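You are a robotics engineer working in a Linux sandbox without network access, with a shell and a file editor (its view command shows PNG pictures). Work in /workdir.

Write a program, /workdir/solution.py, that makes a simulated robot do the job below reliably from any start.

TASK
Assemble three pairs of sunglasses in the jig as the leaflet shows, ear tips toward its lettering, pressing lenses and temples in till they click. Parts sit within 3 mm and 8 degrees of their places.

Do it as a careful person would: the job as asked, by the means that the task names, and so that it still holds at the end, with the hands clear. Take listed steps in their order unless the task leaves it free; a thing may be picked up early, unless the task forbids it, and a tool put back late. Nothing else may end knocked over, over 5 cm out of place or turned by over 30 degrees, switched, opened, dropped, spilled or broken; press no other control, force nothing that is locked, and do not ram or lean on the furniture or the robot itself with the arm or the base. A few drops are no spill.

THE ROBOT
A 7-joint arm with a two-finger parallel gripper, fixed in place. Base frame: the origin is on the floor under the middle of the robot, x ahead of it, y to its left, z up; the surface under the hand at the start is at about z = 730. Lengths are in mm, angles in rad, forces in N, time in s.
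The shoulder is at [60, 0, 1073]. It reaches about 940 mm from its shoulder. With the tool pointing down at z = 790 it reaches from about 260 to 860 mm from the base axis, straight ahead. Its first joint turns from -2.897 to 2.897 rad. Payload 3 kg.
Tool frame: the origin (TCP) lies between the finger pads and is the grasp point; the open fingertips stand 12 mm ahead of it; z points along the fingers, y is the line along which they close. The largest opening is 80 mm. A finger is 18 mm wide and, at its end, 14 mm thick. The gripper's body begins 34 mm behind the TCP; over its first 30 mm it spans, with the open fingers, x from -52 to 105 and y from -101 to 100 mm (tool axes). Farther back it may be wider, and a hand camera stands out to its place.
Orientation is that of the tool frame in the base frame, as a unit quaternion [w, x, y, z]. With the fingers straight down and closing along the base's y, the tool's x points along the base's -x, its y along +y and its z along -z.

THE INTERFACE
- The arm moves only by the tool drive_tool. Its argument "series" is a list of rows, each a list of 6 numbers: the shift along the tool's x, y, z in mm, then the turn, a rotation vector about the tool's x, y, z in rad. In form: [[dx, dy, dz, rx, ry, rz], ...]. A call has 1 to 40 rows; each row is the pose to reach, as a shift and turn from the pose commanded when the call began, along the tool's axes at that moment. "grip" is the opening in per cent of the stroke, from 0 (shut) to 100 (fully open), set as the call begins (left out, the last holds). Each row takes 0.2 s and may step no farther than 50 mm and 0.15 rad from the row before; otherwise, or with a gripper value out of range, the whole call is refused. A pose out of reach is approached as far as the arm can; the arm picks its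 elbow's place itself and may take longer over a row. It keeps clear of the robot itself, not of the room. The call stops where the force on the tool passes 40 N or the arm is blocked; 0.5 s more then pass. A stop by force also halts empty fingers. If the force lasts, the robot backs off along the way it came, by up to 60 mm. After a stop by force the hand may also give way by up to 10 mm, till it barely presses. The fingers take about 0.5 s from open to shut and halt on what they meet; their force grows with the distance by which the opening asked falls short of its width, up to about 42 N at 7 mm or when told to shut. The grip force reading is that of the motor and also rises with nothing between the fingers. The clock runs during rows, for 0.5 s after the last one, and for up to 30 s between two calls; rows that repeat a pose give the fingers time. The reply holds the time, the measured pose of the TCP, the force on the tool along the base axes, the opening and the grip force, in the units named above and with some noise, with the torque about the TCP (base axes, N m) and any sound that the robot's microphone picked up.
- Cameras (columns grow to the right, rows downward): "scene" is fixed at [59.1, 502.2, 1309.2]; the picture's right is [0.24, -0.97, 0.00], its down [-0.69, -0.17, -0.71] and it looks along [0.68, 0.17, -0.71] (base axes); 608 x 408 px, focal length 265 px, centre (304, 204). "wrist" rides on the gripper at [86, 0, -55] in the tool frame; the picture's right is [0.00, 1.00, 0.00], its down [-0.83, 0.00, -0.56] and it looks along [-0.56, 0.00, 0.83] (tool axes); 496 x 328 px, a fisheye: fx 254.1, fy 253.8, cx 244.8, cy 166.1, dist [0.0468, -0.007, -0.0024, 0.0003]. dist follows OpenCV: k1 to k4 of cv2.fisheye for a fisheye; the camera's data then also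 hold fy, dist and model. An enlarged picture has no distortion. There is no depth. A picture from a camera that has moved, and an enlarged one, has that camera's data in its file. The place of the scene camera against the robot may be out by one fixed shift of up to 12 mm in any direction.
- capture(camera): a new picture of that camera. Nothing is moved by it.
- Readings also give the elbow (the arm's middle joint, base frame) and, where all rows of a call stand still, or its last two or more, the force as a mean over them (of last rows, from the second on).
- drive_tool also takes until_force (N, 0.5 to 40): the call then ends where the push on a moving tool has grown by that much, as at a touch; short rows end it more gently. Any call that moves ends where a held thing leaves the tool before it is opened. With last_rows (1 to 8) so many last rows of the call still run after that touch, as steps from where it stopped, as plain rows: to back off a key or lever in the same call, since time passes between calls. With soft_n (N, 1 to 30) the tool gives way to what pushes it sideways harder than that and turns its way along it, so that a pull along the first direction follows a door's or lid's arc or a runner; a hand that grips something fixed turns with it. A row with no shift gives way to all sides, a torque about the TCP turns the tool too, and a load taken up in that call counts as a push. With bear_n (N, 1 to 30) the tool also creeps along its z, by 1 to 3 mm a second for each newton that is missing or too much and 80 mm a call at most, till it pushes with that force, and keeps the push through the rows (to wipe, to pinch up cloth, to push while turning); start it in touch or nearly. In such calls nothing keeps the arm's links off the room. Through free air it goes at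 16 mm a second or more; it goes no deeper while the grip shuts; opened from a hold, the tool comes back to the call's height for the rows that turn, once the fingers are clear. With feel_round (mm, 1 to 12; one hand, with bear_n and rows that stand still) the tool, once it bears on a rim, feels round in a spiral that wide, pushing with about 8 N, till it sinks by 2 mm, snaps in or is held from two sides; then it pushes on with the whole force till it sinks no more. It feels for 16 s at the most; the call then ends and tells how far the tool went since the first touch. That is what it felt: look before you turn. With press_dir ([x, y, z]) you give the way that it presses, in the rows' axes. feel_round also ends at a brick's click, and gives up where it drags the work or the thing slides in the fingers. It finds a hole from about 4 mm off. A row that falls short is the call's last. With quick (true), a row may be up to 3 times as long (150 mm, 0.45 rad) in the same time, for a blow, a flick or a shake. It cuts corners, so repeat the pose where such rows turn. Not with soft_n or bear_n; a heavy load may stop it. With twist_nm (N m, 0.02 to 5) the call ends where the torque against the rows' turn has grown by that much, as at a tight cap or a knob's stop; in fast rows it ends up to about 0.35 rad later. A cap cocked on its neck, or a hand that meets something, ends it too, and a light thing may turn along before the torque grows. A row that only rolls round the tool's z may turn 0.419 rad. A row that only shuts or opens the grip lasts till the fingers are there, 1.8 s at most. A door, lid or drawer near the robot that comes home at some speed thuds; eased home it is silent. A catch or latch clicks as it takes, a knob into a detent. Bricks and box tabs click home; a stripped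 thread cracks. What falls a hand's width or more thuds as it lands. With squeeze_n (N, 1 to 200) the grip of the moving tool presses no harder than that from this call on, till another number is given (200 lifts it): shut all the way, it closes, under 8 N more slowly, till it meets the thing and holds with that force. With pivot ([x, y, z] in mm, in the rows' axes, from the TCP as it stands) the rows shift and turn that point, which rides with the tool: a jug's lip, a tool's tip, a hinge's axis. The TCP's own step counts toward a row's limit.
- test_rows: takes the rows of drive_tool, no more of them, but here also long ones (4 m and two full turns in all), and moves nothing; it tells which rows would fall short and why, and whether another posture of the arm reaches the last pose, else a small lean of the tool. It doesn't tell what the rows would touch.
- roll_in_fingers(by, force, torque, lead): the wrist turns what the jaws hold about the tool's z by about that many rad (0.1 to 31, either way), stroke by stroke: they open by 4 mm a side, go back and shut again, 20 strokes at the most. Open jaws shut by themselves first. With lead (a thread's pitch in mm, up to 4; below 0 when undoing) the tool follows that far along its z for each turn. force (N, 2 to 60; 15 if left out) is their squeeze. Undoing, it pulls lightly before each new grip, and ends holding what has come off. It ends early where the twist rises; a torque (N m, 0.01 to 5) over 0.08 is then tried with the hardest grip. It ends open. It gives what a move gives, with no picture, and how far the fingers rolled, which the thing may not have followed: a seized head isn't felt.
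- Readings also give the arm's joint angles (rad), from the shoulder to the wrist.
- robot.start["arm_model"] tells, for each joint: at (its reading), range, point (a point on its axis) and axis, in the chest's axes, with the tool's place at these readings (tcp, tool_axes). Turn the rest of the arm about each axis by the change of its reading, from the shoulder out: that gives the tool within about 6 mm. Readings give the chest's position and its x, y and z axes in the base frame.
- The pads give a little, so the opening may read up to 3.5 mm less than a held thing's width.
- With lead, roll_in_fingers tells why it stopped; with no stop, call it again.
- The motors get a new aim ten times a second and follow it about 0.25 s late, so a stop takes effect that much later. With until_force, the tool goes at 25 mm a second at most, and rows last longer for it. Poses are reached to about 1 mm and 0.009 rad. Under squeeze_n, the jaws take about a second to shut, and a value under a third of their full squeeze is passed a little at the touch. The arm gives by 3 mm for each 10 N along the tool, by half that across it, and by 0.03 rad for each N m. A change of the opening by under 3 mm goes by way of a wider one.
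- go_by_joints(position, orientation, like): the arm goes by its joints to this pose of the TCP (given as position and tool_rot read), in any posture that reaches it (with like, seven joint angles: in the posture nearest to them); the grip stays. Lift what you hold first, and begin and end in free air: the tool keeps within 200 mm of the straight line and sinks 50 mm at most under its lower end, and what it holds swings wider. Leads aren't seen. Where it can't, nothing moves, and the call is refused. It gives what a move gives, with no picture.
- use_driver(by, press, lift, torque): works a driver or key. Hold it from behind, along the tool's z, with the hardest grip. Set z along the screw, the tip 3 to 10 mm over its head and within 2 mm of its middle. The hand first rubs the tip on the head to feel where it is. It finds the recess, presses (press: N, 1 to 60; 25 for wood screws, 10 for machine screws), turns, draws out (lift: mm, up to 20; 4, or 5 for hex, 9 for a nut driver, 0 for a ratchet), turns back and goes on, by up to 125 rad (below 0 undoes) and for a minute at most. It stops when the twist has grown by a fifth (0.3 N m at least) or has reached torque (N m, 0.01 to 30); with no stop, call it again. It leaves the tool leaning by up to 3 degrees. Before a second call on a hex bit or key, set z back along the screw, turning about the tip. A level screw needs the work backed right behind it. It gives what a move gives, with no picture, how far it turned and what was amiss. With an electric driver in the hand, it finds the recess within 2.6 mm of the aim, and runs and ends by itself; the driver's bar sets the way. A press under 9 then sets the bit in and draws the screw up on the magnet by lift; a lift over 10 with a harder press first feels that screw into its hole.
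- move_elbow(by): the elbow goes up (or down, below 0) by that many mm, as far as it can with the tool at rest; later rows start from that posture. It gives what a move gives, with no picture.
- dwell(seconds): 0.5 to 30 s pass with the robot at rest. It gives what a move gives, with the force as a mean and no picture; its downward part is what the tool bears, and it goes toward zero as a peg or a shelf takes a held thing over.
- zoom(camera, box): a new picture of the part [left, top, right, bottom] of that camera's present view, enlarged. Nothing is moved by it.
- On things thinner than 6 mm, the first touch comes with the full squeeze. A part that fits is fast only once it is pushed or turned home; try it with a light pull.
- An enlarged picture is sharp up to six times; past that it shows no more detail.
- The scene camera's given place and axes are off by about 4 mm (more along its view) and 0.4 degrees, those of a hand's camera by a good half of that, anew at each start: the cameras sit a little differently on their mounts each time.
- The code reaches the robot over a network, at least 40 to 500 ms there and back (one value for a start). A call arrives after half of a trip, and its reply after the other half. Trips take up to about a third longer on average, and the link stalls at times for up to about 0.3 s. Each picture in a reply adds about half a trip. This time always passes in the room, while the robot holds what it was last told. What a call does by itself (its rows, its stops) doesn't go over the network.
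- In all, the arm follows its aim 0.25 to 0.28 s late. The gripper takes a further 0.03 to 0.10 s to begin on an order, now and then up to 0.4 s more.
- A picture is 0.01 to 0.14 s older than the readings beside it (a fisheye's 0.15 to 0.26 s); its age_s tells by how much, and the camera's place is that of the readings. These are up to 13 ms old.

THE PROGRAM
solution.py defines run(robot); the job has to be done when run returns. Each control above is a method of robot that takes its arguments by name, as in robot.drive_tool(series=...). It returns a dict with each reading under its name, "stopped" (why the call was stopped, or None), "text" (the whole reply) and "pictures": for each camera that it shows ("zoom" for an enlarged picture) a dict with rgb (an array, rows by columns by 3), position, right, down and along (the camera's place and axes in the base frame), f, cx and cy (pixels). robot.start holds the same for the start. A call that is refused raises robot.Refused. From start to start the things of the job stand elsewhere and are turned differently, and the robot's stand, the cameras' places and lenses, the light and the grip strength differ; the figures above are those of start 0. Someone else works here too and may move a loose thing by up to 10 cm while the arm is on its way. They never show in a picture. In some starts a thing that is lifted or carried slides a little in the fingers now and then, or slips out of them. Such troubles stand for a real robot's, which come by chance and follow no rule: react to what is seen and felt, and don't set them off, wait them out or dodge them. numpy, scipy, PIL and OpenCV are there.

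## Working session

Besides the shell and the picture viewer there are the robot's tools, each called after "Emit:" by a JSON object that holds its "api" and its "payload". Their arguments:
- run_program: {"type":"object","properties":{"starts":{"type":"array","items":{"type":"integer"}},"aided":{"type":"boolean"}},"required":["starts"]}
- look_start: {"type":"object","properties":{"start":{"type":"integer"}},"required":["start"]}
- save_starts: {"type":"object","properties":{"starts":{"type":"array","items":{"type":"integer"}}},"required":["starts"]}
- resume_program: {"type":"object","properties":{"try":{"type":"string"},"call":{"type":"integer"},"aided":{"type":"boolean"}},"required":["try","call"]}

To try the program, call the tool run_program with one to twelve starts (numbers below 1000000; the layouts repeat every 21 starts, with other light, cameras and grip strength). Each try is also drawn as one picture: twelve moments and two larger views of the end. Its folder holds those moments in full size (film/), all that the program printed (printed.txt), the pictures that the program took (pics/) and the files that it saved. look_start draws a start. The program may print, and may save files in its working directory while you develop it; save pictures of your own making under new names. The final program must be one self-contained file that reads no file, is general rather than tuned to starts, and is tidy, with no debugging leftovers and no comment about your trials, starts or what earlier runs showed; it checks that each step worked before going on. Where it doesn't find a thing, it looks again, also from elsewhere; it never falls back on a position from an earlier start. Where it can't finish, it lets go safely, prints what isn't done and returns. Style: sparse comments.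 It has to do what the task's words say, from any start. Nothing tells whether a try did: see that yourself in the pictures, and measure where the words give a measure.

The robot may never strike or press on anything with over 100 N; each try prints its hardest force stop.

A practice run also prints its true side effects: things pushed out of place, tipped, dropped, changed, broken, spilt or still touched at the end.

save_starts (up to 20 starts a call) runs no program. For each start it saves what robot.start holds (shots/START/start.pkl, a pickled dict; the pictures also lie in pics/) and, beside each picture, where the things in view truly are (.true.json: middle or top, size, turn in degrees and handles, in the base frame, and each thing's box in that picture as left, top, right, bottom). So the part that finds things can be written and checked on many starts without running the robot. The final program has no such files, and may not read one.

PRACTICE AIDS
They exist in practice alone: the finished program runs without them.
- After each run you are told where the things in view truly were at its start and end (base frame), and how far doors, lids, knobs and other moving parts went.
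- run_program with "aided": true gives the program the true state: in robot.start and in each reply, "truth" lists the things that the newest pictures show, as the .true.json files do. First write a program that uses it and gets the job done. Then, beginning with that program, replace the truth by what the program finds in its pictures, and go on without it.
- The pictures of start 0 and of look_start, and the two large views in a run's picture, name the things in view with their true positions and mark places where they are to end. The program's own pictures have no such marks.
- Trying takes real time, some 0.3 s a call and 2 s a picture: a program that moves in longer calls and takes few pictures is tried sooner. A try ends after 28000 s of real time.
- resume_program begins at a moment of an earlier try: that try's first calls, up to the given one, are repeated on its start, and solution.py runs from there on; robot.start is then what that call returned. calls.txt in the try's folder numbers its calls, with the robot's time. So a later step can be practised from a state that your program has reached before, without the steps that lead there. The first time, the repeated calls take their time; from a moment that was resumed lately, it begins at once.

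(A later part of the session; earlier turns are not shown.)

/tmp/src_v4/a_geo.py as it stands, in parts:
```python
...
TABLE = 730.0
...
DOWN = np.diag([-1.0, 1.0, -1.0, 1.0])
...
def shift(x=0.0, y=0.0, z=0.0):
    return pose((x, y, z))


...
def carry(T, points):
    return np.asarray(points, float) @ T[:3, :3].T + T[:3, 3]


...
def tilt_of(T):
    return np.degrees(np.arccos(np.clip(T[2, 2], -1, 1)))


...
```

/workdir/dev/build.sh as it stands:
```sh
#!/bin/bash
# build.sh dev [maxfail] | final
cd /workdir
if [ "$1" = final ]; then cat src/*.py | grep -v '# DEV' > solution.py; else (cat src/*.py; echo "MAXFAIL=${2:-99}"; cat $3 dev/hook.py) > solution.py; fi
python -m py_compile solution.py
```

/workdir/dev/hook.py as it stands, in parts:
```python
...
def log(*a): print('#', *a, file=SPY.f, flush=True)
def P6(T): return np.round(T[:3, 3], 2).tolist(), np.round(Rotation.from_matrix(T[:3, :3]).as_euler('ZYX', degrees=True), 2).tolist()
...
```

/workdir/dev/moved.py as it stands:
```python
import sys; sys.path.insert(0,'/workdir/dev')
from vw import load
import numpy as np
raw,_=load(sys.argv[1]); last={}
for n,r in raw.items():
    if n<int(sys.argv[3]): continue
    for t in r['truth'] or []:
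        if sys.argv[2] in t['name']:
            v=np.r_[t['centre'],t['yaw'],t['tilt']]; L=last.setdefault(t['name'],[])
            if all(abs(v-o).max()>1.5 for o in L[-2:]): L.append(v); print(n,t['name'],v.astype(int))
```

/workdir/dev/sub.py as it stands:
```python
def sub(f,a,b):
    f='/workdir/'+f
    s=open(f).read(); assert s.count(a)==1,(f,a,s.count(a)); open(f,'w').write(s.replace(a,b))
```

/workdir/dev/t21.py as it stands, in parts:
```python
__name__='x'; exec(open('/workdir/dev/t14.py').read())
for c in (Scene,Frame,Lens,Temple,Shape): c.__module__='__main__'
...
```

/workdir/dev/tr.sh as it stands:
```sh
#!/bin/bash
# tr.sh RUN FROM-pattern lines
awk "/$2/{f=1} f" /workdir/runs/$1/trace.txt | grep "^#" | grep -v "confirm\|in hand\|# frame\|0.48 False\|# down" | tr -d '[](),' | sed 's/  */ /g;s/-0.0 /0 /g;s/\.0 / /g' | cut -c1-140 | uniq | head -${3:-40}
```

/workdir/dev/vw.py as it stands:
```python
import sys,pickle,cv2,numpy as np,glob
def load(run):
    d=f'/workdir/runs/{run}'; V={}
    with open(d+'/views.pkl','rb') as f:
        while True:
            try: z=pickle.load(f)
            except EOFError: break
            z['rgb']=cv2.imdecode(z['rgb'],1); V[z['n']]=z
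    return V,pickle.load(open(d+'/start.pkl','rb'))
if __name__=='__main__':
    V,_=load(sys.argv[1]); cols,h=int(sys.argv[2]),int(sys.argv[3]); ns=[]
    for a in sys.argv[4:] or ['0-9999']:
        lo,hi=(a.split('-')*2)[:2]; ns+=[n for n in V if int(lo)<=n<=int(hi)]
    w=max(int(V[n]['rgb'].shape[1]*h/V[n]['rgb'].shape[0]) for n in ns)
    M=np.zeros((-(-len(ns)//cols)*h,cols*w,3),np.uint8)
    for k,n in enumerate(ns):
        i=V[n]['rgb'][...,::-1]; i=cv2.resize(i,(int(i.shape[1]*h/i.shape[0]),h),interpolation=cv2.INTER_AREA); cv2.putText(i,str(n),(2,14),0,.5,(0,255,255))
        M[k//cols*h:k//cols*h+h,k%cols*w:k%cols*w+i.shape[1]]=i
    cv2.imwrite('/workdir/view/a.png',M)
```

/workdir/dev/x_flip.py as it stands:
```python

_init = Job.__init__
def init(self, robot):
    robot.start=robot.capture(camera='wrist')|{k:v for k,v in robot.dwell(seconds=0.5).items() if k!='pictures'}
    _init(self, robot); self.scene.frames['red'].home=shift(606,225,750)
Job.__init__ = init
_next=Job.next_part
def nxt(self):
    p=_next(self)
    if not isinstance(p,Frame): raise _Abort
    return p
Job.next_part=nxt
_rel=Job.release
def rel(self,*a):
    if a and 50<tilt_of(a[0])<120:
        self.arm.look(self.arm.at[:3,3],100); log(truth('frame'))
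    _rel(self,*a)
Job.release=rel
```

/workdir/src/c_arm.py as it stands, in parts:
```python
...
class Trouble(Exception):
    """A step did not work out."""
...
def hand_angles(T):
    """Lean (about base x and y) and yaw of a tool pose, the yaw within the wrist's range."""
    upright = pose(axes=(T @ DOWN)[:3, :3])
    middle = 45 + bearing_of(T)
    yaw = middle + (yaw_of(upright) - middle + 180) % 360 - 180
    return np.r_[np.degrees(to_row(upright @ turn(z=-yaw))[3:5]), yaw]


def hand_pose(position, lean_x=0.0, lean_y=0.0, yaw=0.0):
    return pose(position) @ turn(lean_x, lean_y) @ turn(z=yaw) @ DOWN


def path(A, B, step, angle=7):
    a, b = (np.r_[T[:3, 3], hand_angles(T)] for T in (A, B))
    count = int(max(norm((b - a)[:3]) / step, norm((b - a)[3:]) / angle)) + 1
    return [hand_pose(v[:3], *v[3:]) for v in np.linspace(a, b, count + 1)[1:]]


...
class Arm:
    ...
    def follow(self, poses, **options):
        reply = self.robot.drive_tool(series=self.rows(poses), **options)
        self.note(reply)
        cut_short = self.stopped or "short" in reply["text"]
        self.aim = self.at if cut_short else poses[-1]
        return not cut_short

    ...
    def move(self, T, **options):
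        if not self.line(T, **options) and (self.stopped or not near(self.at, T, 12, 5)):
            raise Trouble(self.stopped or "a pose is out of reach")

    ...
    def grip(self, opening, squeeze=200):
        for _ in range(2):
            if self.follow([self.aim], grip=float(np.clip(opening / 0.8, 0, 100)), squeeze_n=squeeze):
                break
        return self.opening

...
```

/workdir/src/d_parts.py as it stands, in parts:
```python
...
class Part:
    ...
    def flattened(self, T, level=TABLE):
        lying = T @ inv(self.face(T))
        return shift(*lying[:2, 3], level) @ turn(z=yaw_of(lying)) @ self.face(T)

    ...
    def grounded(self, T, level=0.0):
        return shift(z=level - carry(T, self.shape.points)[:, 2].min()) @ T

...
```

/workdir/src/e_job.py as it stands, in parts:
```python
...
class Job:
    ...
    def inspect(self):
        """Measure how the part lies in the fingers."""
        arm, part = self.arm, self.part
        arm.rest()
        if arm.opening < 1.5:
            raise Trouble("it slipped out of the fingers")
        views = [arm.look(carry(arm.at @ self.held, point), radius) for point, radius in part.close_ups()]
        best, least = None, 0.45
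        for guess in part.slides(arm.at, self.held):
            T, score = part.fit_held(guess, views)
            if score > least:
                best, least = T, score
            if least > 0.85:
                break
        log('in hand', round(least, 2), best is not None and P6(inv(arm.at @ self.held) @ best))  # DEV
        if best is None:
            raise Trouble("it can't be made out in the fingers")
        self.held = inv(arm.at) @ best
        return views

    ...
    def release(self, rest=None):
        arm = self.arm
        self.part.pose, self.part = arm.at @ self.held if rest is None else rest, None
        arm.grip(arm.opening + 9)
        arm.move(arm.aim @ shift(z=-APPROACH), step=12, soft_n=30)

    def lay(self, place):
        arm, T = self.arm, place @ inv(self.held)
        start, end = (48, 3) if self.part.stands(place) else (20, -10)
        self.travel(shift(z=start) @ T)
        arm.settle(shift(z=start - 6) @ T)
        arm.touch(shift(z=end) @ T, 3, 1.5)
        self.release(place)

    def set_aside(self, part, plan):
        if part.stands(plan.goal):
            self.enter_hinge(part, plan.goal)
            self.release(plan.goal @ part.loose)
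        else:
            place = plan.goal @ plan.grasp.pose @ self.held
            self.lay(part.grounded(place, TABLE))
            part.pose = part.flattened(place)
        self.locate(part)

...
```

Emit:
{"api": "resume_program", "payload": {"try": "022_start50", "call": 158, "aided": true}}

```text
start 50: the program ran to its end; ended at 1001 s after 516 calls; force stops 0; side effects: none; picture: runs/024_start50/film.png
truly, at the start (base frame, mm): black frame front middle [713.0, 192.0, 750.0], turned 106.0 degrees; red frame front middle [799.0, 11.0, 745.0], turned 14.0 degrees; blue frame front middle [716.0, 494.0, 751.0], turned 79.0 degrees; square sun lens middle [500.0, 405.0, 754.0], turned -80.0 degrees; square sun lens middle [542.0, 169.0, 754.0], turned -80.0 degrees; round sun lens middle [486.0, 484.0, 754.0], turned -80.0 degrees; round sun lens middle [528.0, 248.0, 754.0], turned -80.0 degrees; oval sun lens middle [514.0, 326.0, 754.0], turned -80.0 degrees; oval sun lens middle [556.0, 90.0, 754.0], turned -80.0 degrees; black temple middle [810.0, 321.0, 804.0], turned -91.0 degrees; black temple middle [808.0, 141.0, 804.0], turned -91.0 degrees; red temple middle [812.0, 441.0, 804.0], turned -91.0 degrees; red temple middle [809.0, 201.0, 804.0], turned -91.0 degrees; blue temple middle [811.0, 381.0, 804.0], turned -91.0 degrees; blue temple middle [810.0, 261.0, 804.0], turned -91.0 degrees; lens board middle [521.0, 287.0, 741.0], turned -80.0 degrees
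truly, at the end (base frame, mm): black frame front middle [660.0, 455.0, 748.0], turned -90.0 degrees; red frame front middle [660.0, 275.0, 748.0], turned -90.0 degrees; blue frame front middle [660.0, 95.0, 748.0], turned -90.0 degrees; square sun lens middle [500.0, 406.0, 754.0], turned -80.0 degrees; square sun lens middle [542.0, 169.0, 754.0], turned -80.0 degrees; round sun lens middle [486.0, 484.0, 754.0], turned -80.0 degrees; round sun lens middle [524.0, 250.0, 754.0], turned -79.0 degrees; oval sun lens middle [514.0, 326.0, 754.0], turned -80.0 degrees; oval sun lens middle [556.0, 90.0, 754.0], turned -80.0 degrees; black temple middle [810.0, 321.0, 804.0], turned -91.0 degrees; black temple middle [808.0, 141.0, 804.0], turned -91.0 degrees; red temple middle [809.0, 201.0, 804.0], turned -91.0 degrees; blue temple middle [811.0, 381.0, 804.0], turned -91.0 degrees; blue temple middle [810.0, 261.0, 804.0], turned -91.0 degrees; beech batten middle [742.0, 273.0, 737.0], turned -87.0 degrees; lens board middle [521.0, 287.0, 741.0], turned -80.0 degrees
red frame front: it is not where it was
red frame front: it is not where it was
red frame front: it is not where it was
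aborted
```

```bash
cd /workdir; dev/tr.sh 024_start50 mount 90 | grep -v "search.*\(lens\|temple\)" | cut -c1-150 | head -24; grep -B3 -A2 "^# \[(" runs/024_start50/trace.txt | cut -c1-170
```

```text
# mount -1.4351 -0.0446 0.1777 0.0011 0.0019 0.002 jig 653.64 275.78 742 -89.99 0 0.0
# search blue frame front 0.84 424.44 155.79 730 -134.88 0 0.0
# search red frame front 0.95 607.06 224.01 753.64 -159.07 0 164.71
# search black frame front 0.93 660.28 455.7 742 -89.95 0 0.0
# plan red frame front 0.24 0 2.45 -7.63 90 -45.29 0 -28. -11. -69. 423.68 24.1 756 -179.99 0 74.71 False
# locate 0.69 1.1 3.73 0.08 2.93 -0.28 0.16
# 660 455 748 -90 0 742 755 424 33 759 179 79 731 786 424 156 736 -135 0 730 743.0
# locate 0.05 0 0.65 0 -0.23 0 0.0
# TROUBLE red frame front it is not where it was
# search red frame front 0.96 382.55 151.43 744.93 -129.79 -0.37 -171.91
# plan red frame front 1.76 0 0 -8.3 -90 0 0 -5. -6. 140. 383.64 275.74 741.64 -134.99 0 164.71 False
# locate 0.9 0.18 -0.12 0.03 -0.22 -0.17 -0.11
# locate 0.94 -0.57 -1.38 0.02 -0.15 -0.04 0.24
# plan black frame front 0 0 0 13.1 90 0 -180 0. 0. 180. 659.82 455.78 742 -89.99 0 0 True
# locate 0.86 0.11 -0.26 -0.06 0.03 0.07 0.49
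# pins 0.62 0.14 0 0 0 0 0.0
# laid 0.87 0.6 0.03 -0.68 -0.03 0.03 0.67
# plan red frame front 0.26 0 2.45 -7.63 90 -45.29 0 -21. -21. -45. 383.68 24.09 756 -179.99 0 74.71 False
# locate 0.92 0.07 -0.78 -0.06 -0.09 0 -0.54
# 660 455 748 -90 0 742 755 384 31 758 -180 74 731 786 425 156 736 -135 0 730 743.0
# locate 0.04 -0.36 0.42 0 -0.44 0 0.0
# TROUBLE red frame front it is not where it was
# search red frame front 0.95 368.61 128.17 742.36 -132.24 -0.6 170.04
# plan red frame front 1.77 0 0 -8.3 -90 0 0 6. 8. 138. 383.64 275.74 741.64 -134.99 0 164.71 False
118 drive [0.6, -0.0, -0.4, 1] {'soft_n': 30} -> [423.6, 16.9, 757.9] F [0.0, 0.1, -0.2] w 25.7 22.6 t 433.8 el 1299 
119 dwell 0 {'seconds': 0.5} -> [423.6, 16.9, 757.8] F [0.4, 0.8, -0.8] w 25.7 23.5 t 435.0 el 1299 
120 zoom
# [([660.0, 455.0, 748.0], -90.0, 0, [742.0, 755.0]), ([424.0, 33.0, 759.0], 179.0, 79, [731.0, 786.0]), ([424.0, 156.0, 736.0], -135.0, 0, [730.0, 743.0])]
121 drive [-0.0, 0.0, -0.0, 1] {'grip': 43.4, 'squeeze_n': 200} -> [423.6, 16.9, 757.8] F [0.7, 0.4, 0.3] w 34.5 0.1 t 436.5 el 1299 
122 drive [-0.0, -0.0, -45.0, 4] {'soft_n': 30} -> [423.6, -22.8, 779.8] F [0.4, 0.0, 0.5] w 34.5 0.1 t 438.1 el 1311 
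--
266 drive [0.6, -0.0, -0.4, 1] {'soft_n': 30} -> [384.2, 16.2, 756.8] F [0.4, 0.1, 0.2] w 26.6 22.5 t 646.7 el 1303 
267 dwell 0 {'seconds': 0.5} -> [384.2, 16.2, 756.7] F [0.5, 0.1, -0.1] w 26.6 22.9 t 648.0 el 1303 
268 zoom
# [([660.0, 455.0, 748.0], -90.0, 0, [742.0, 755.0]), ([384.0, 31.0, 758.0], -180.0, 74, [731.0, 786.0]), ([425.0, 156.0, 736.0], -135.0, 0, [730.0, 743.0])]
269 drive [0.0, 0.0, 0.0, 1] {'grip': 44.5, 'squeeze_n': 200} -> [384.2, 16.2, 756.8] F [-0.1, 0.7, 0.5] w 35.5 0.1 t 649.4 el 1303 
270 drive [0.0, 0.0, -45.0, 4] {'soft_n': 30} -> [384.7, -22.7, 779.1] F [-0.3, 0.2, -0.2] w 35.7 0.4 t 651.0 el 1320 
--
390 drive [0.6, 0.0, -0.4, 1] {'soft_n': 30} -> [383.9, 16.9, 756.4] F [0.6, 0.2, -0.3] w 26.5 24.1 t 825.1 el 1301 
391 dwell 0 {'seconds': 0.5} -> [384.0, 16.8, 756.4] F [-0.3, -0.3, -0.2] w 26.5 24.1 t 826.4 el 1301 
392 zoom
# [([660.0, 455.0, 748.0], -90.0, 0, [742.0, 755.0]), ([384.0, 32.0, 758.0], 180.0, 74, [731.0, 786.0]), ([431.0, 159.0, 736.0], -134.0, 0, [730.0, 743.0])]
393 drive [0.0, 0.0, -0.0, 1] {'grip': 44.4, 'squeeze_n': 200} -> [384.0, 16.8, 756.4] F [-0.3, 0.6, -0.2] w 35.2 0.0 t 828.2 el 1301 
394 drive [0.0, 0.0, -45.0, 4] {'soft_n': 30} -> [383.7, -22.8, 779.0] F [0.8, -0.2, 0.4] w 35.2 0.3 t 829.8 el 1318 
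```

```bash
cd /workdir; python dev/vw.py 024_start50 3 330 120 124 268 272 392 396; grep -A8 "^122 \|^394 " runs/024_start50/trace.txt | cut -c1-170;  python dev/moved.py 024_start50 "red frame" 118 | head -20
```

```text
122 drive [-0.0, -0.0, -45.0, 4] {'soft_n': 30} -> [423.6, -22.8, 779.8] F [0.4, 0.0, 0.5] w 34.5 0.1 t 438.1 el 1311 
123 dwell 0 {'seconds': 0.5} -> [423.6, -22.5, 779.7] F [-0.4, -0.3, -0.2] w 34.5 0.7 t 439.3 el 1311 
124 zoom
# locate 0.05 ([0.0, 0.65, -0.0], [-0.23, 0.0, 0.0])
# TROUBLE red frame front it is not where it was
125 drive [242.5, -0.5, -140.1, 8]  -> [422.5, -23.3, 1061.2] F [0.2, 0.0, -0.7] w 34.5 0.2 t 442.8 el 1398 
126 drive [183.7, -90.5, 318.4, 22]  -> [333.2, 344.1, 1060.4] F [-0.6, -0.3, 0.5] w 34.5 0.1 t 448.0 el 1341 ['heard: thud']
127 move_ 0 {'by': 300} -> [333.6, 343.6, 1059.8] F [-0.8, -0.6, -0.6] w 34.5 0.1 t 449.9 el 1395 ['out of reach, approached as far as the arm ca']
128 drive [0.0, 0.0, 0.0, 1] {'grip': 100.0, 'squeeze_n': 200} -> [333.4, 343.8, 1060.1] F [-0.4, -0.7, 0.2] w 80.2 0.1 t 451.2 el 1395 
--
394 drive [0.0, 0.0, -45.0, 4] {'soft_n': 30} -> [383.7, -22.8, 779.0] F [0.8, -0.2, 0.4] w 35.2 0.3 t 829.8 el 1318 
395 dwell 0 {'seconds': 0.5} -> [383.8, -22.5, 779.0] F [-0.6, -0.3, -0.4] w 35.2 0.2 t 831.0 el 1318 
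396 zoom
# locate 0.03 ([-0.78, -0.16, 0.0], [0.16, 0.0, -0.0])
# TROUBLE red frame front it is not where it was
397 drive [243.4, 0.1, -140.6, 8]  -> [381.9, -22.2, 1058.8] F [0.3, 0.1, 0.3] w 35.2 0.3 t 833.8 el 1392 
398 drive [184.0, -51.1, 318.5, 22]  -> [332.3, 345.0, 1061.0] F [0.6, -0.5, 0.2] w 35.2 0.5 t 839.3 el 1342 
399 move_ 0 {'by': 300} -> [332.6, 345.0, 1060.5] F [0.0, -0.3, -0.5] w 35.2 0.3 t 841.2 el 1394 ['out of reach, approached as far as the arm ca']
400 drive [0.0, 0.0, 0.0, 1] {'grip': 100.0, 'squeeze_n': 200} -> [332.4, 345.1, 1060.8] F [-0.7, 0.3, -0.1] w 80.0 0.0 t 842.3 el 1395 ['heard: thud']
120 red frame front [424  33 759 179  79]
124 red frame front [424 -17 773 177 110]
131 red frame front [ 383  151  738 -130  173]
210 red frame front [ 383  151  764 -130  173]
220 red frame front [ 383  277  735 -135  165]
258 red frame front [ 383  277  760 -135  165]
268 red frame front [ 384   31  758 -180   74]
272 red frame front [385 -17 772 179 105]
279 red frame front [ 368  129  736 -132  172]
358 red frame front [ 367  129  761 -132  171]
367 red frame front [ 383  277  735 -135  165]
382 red frame front [ 383  277  760 -135  165]
392 red frame front [384  32 758 180  74]
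396 red frame front [384 -28 771 180 108]
403 red frame front [ 486  363  759 -165   18]
503 red frame front [ 486  365  783 -165   18]
509 red frame front [661 276 762 -90   0]
516 red frame front [660 275 748 -90   0]
```

View /workdir/view/a.png

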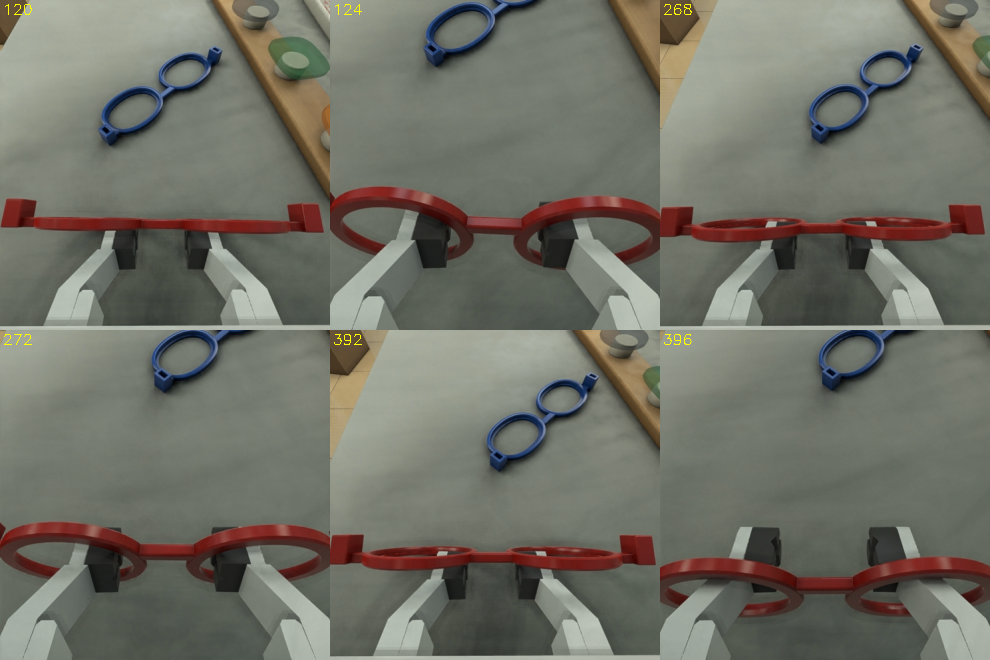

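```bash
cd /workdir; cat > /tmp/e4.py <<'E'
import sys; sys.path.insert(0,'/workdir/dev')
from sub import sub
A,B,C,D,E=['src/'+f for f in 'a_geo.py b_vis.py c_arm.py d_parts.py e_job.py'.split()]
sub(E,'''        arm = self.arm
        self.part.pose, self.part = arm.at @ self.held if rest is None else rest, None
        arm.grip(arm.opening + 9)
''','''        arm, part = self.arm, self.part
        part.pose, self.part = arm.at @ self.held if rest is None else rest, None
        arm.grip(arm.opening + 9)
        if isinstance(part, Frame) and tilt_of(arm.aim @ DOWN) > 50:
            # The rims would stay hanging on level fingers, so these tip down as they draw back.
            x, y, _ = carry(arm.aim, (0, 0, -70))
            arm.move(hand_pose((x, y, arm.aim[2, 3]), yaw=hand_angles(arm.aim)[2]), step=5, soft_n=30)
            part.pose = part.flattened(part.pose) @ shift(y=part.shape.hi[1] * 0.7)
''')
sub(E,'''            self.lay(part.grounded(place, TABLE))
            part.pose = part.flattened(place)''','''            self.lay(part.grounded(place, TABLE))
            part.pose = part.flattened(part.pose)''')
E
python /tmp/e4.py; dev/build.sh dev 3 dev/x_flip.py
```

```text
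(no output)
```

Emit:
{"api": "resume_program", "payload": {"try": "022_start50", "call": 158, "aided": true}}

```text
start 50: the program ran to its end; ended at 691 s after 301 calls; force stops 0; side effects: none; picture: runs/025_start50/film.png
truly, at the start (base frame, mm): black frame front middle [713.0, 192.0, 750.0], turned 106.0 degrees; red frame front middle [799.0, 11.0, 745.0], turned 14.0 degrees; blue frame front middle [716.0, 494.0, 751.0], turned 79.0 degrees; square sun lens middle [500.0, 405.0, 754.0], turned -80.0 degrees; square sun lens middle [542.0, 169.0, 754.0], turned -80.0 degrees; round sun lens middle [486.0, 484.0, 754.0], turned -80.0 degrees; round sun lens middle [528.0, 248.0, 754.0], turned -80.0 degrees; oval sun lens middle [514.0, 326.0, 754.0], turned -80.0 degrees; oval sun lens middle [556.0, 90.0, 754.0], turned -80.0 degrees; black temple middle [810.0, 321.0, 804.0], turned -91.0 degrees; black temple middle [808.0, 141.0, 804.0], turned -91.0 degrees; red temple middle [812.0, 441.0, 804.0], turned -91.0 degrees; red temple middle [809.0, 201.0, 804.0], turned -91.0 degrees; blue temple middle [811.0, 381.0, 804.0], turned -91.0 degrees; blue temple middle [810.0, 261.0, 804.0], turned -91.0 degrees; lens board middle [521.0, 287.0, 741.0], turned -80.0 degrees
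truly, at the end (base frame, mm): black frame front middle [660.0, 456.0, 748.0], turned -90.0 degrees; red frame front middle [660.0, 275.0, 748.0], turned -90.0 degrees; blue frame front middle [660.0, 95.0, 748.0], turned -90.0 degrees; square sun lens middle [500.0, 405.0, 754.0], turned -80.0 degrees; square sun lens middle [542.0, 169.0, 754.0], turned -80.0 degrees; round sun lens middle [486.0, 484.0, 754.0], turned -80.0 degrees; round sun lens middle [524.0, 250.0, 754.0], turned -79.0 degrees; oval sun lens middle [514.0, 326.0, 754.0], turned -80.0 degrees; oval sun lens middle [556.0, 90.0, 754.0], turned -80.0 degrees; black temple middle [810.0, 321.0, 804.0], turned -91.0 degrees; black temple middle [808.0, 141.0, 804.0], turned -91.0 degrees; red temple middle [812.0, 441.0, 804.0], turned -91.0 degrees; red temple middle [809.0, 201.0, 804.0], turned -91.0 degrees; blue temple middle [811.0, 381.0, 804.0], turned -91.0 degrees; blue temple middle [810.0, 261.0, 804.0], turned -91.0 degrees; beech batten middle [742.0, 273.0, 737.0], turned -87.0 degrees
red frame front: it is not where it was
aborted
```

```bash
cd /workdir; dev/tr.sh 025_start50 mount 90 | grep -v "search.*\(lens\|temple\)" | cut -c1-150 | head -14 | tail -10; grep -A5 "^# \[(" runs/025_start50/trace.txt | cut -c1-170;  python dev/moved.py 025_start50 "red frame" 118 | head -5
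```

```text
# plan red frame front 0.24 0 2.45 -7.63 90 -45.29 0 -28. -11. -69. 423.69 24 756 -179.98 0 74.71 False
# locate 0.66 1.36 4.55 0.1 3.41 -0.17 0.15
# 660 455 748 -90 0 742 755 424 33 758 179 83 731 785 424 156 736 -135 0 730 743.0
# locate 0.09 -0.31 3.16 0 0.82 0 -0.01
# TROUBLE red frame front it is not where it was
# search red frame front 0.92 424.22 52.23 741.64 179.38 0 164.71
# plan black frame front 0 0 0 13.1 90 0 -180 0. 0. 180. 659.71 455.74 742 -89.98 0 0 True
# locate 0.83 0.12 -0.1 -0.06 -0.03 0.06 0.56
# pins 0.59 0.31 0 0 0 0 -0.0
# laid 0.88 -0.39 0.01 -0.63 0.11 0.09 0.59
# [([660.0, 455.0, 748.0], -90.0, 0, [742.0, 755.0]), ([424.0, 33.0, 758.0], 179.0, 83, [731.0, 785.0]), ([424.0, 156.0, 736.0], -135.0, 0, [730.0, 743.0])]
120 drive [0.0, 0.0, 0.0, 1] {'grip': 42.8, 'squeeze_n': 200} -> [423.9, 15.5, 757.4] F [0.4, 0.0, -0.5] w 34.0 0.1 t 434.5 el 1300 
121 drive [-30.4, 0.1, -52.4, 13] {'soft_n': 30} -> [424.9, -45.6, 757.9] F [0.5, -0.9, 0.6] w 34.0 0.0 t 437.8 el 1345 
122 drive [0.0, 0.0, -45.0, 4] {'soft_n': 30} -> [424.3, -44.9, 802.3] F [1.0, -1.3, 0.0] w 34.0 0.0 t 439.4 el 1372 
123 dwell 0 {'seconds': 0.5} -> [424.4, -45.2, 802.2] F [-0.2, -0.4, 0.1] w 34.0 0.1 t 440.6 el 1372 
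124 zoom
--
# [([660.0, 456.0, 748.0], -90.0, 0, [742.0, 755.0]), ([384.0, 280.0, 758.0], 0.0, 75, [731.0, 786.0]), ([424.0, 156.0, 736.0], -135.0, 0, [730.0, 743.0])]
247 drive [0.0, 0.0, 0.0, 1] {'grip': 44.4, 'squeeze_n': 200} -> [383.7, 295.3, 757.0] F [0.0, 0.5, -0.5] w 35.5 0.2 t 621.1 el 1234 
248 drive [-30.3, 0.0, -52.6, 13] {'soft_n': 30} -> [384.0, 356.2, 756.8] F [-0.2, 0.0, -0.4] w 35.5 0.1 t 624.5 el 1314 
249 drive [0.0, 0.0, -45.0, 4] {'soft_n': 30} -> [383.5, 355.4, 802.0] F [-0.3, 0.7, -0.1] w 35.5 0.0 t 626.0 el 1343 
250 dwell 0 {'seconds': 0.5} -> [383.6, 355.6, 802.0] F [0.5, -0.2, 0.7] w 35.5 0.1 t 627.4 el 1343 
251 zoom
119 red frame front [424  33 758 179  83]
124 red frame front [424  54 735 179 165]
235 red frame front [424  54 760 179 165]
246 red frame front [384 280 758   0  75]
251 red frame front [384 298 736   0   0]
```

```bash
cd /workdir
cat > dev/injn.py <<'E'

# ---- practice: drop parts at carrying height
KINDS = {'Frame': 0.7, 'Lens': 0.6, 'Temple': 0.0}
_init, _pick, _travel, _next = Job.__init__, Job.pick, Job.travel, Job.next_part
def init(self, robot):
    _init(self, robot); self.rng = np.random.default_rng(int(robot.start['pictures']['wrist']['rgb'].sum()) % 100000)
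def pick(self, part, grasp):
    self._due = False; _pick(self, part, grasp)
    self._due = part.attempts == 1 and self.rng.random() < KINDS[type(part).__name__]
def travel(self, T):
    if self.part and self._due:
        self._due = False; arm = self.arm; way = []; aim = arm.aim
        def mv(P, step): way.extend(path(arm.aim, P, step)); arm.aim = P
        arm.move, arm.raise_elbow = mv, lambda: None
        try: _travel(self, T)
        finally: del arm.move, arm.raise_elbow; arm.aim = aim
        k = self.rng.integers(0, len(way))
        for i in range(0, k, 20): arm.follow(way[i:min(k, i + 20)])
        log('INJECT', self.part.name, P6(arm.at))
        arm.follow(way[k:k + 2], grip=(arm.opening + 8) / 0.8); arm.grip(0)
        raise Trouble('drop')
    _travel(self, T)
def nxt(self):
    p = _next(self)
    if isinstance(p, Temple) and not KINDS['Temple']:
        print('left:', [q.name for q in self.scene.parts[:9] if not q.done]); raise _Abort
    return p
Job.__init__, Job.pick, Job.travel, Job.next_part = init, pick, travel, nxt
E
dev/build.sh dev 22 dev/injn.py
```

```text
(no output)
```

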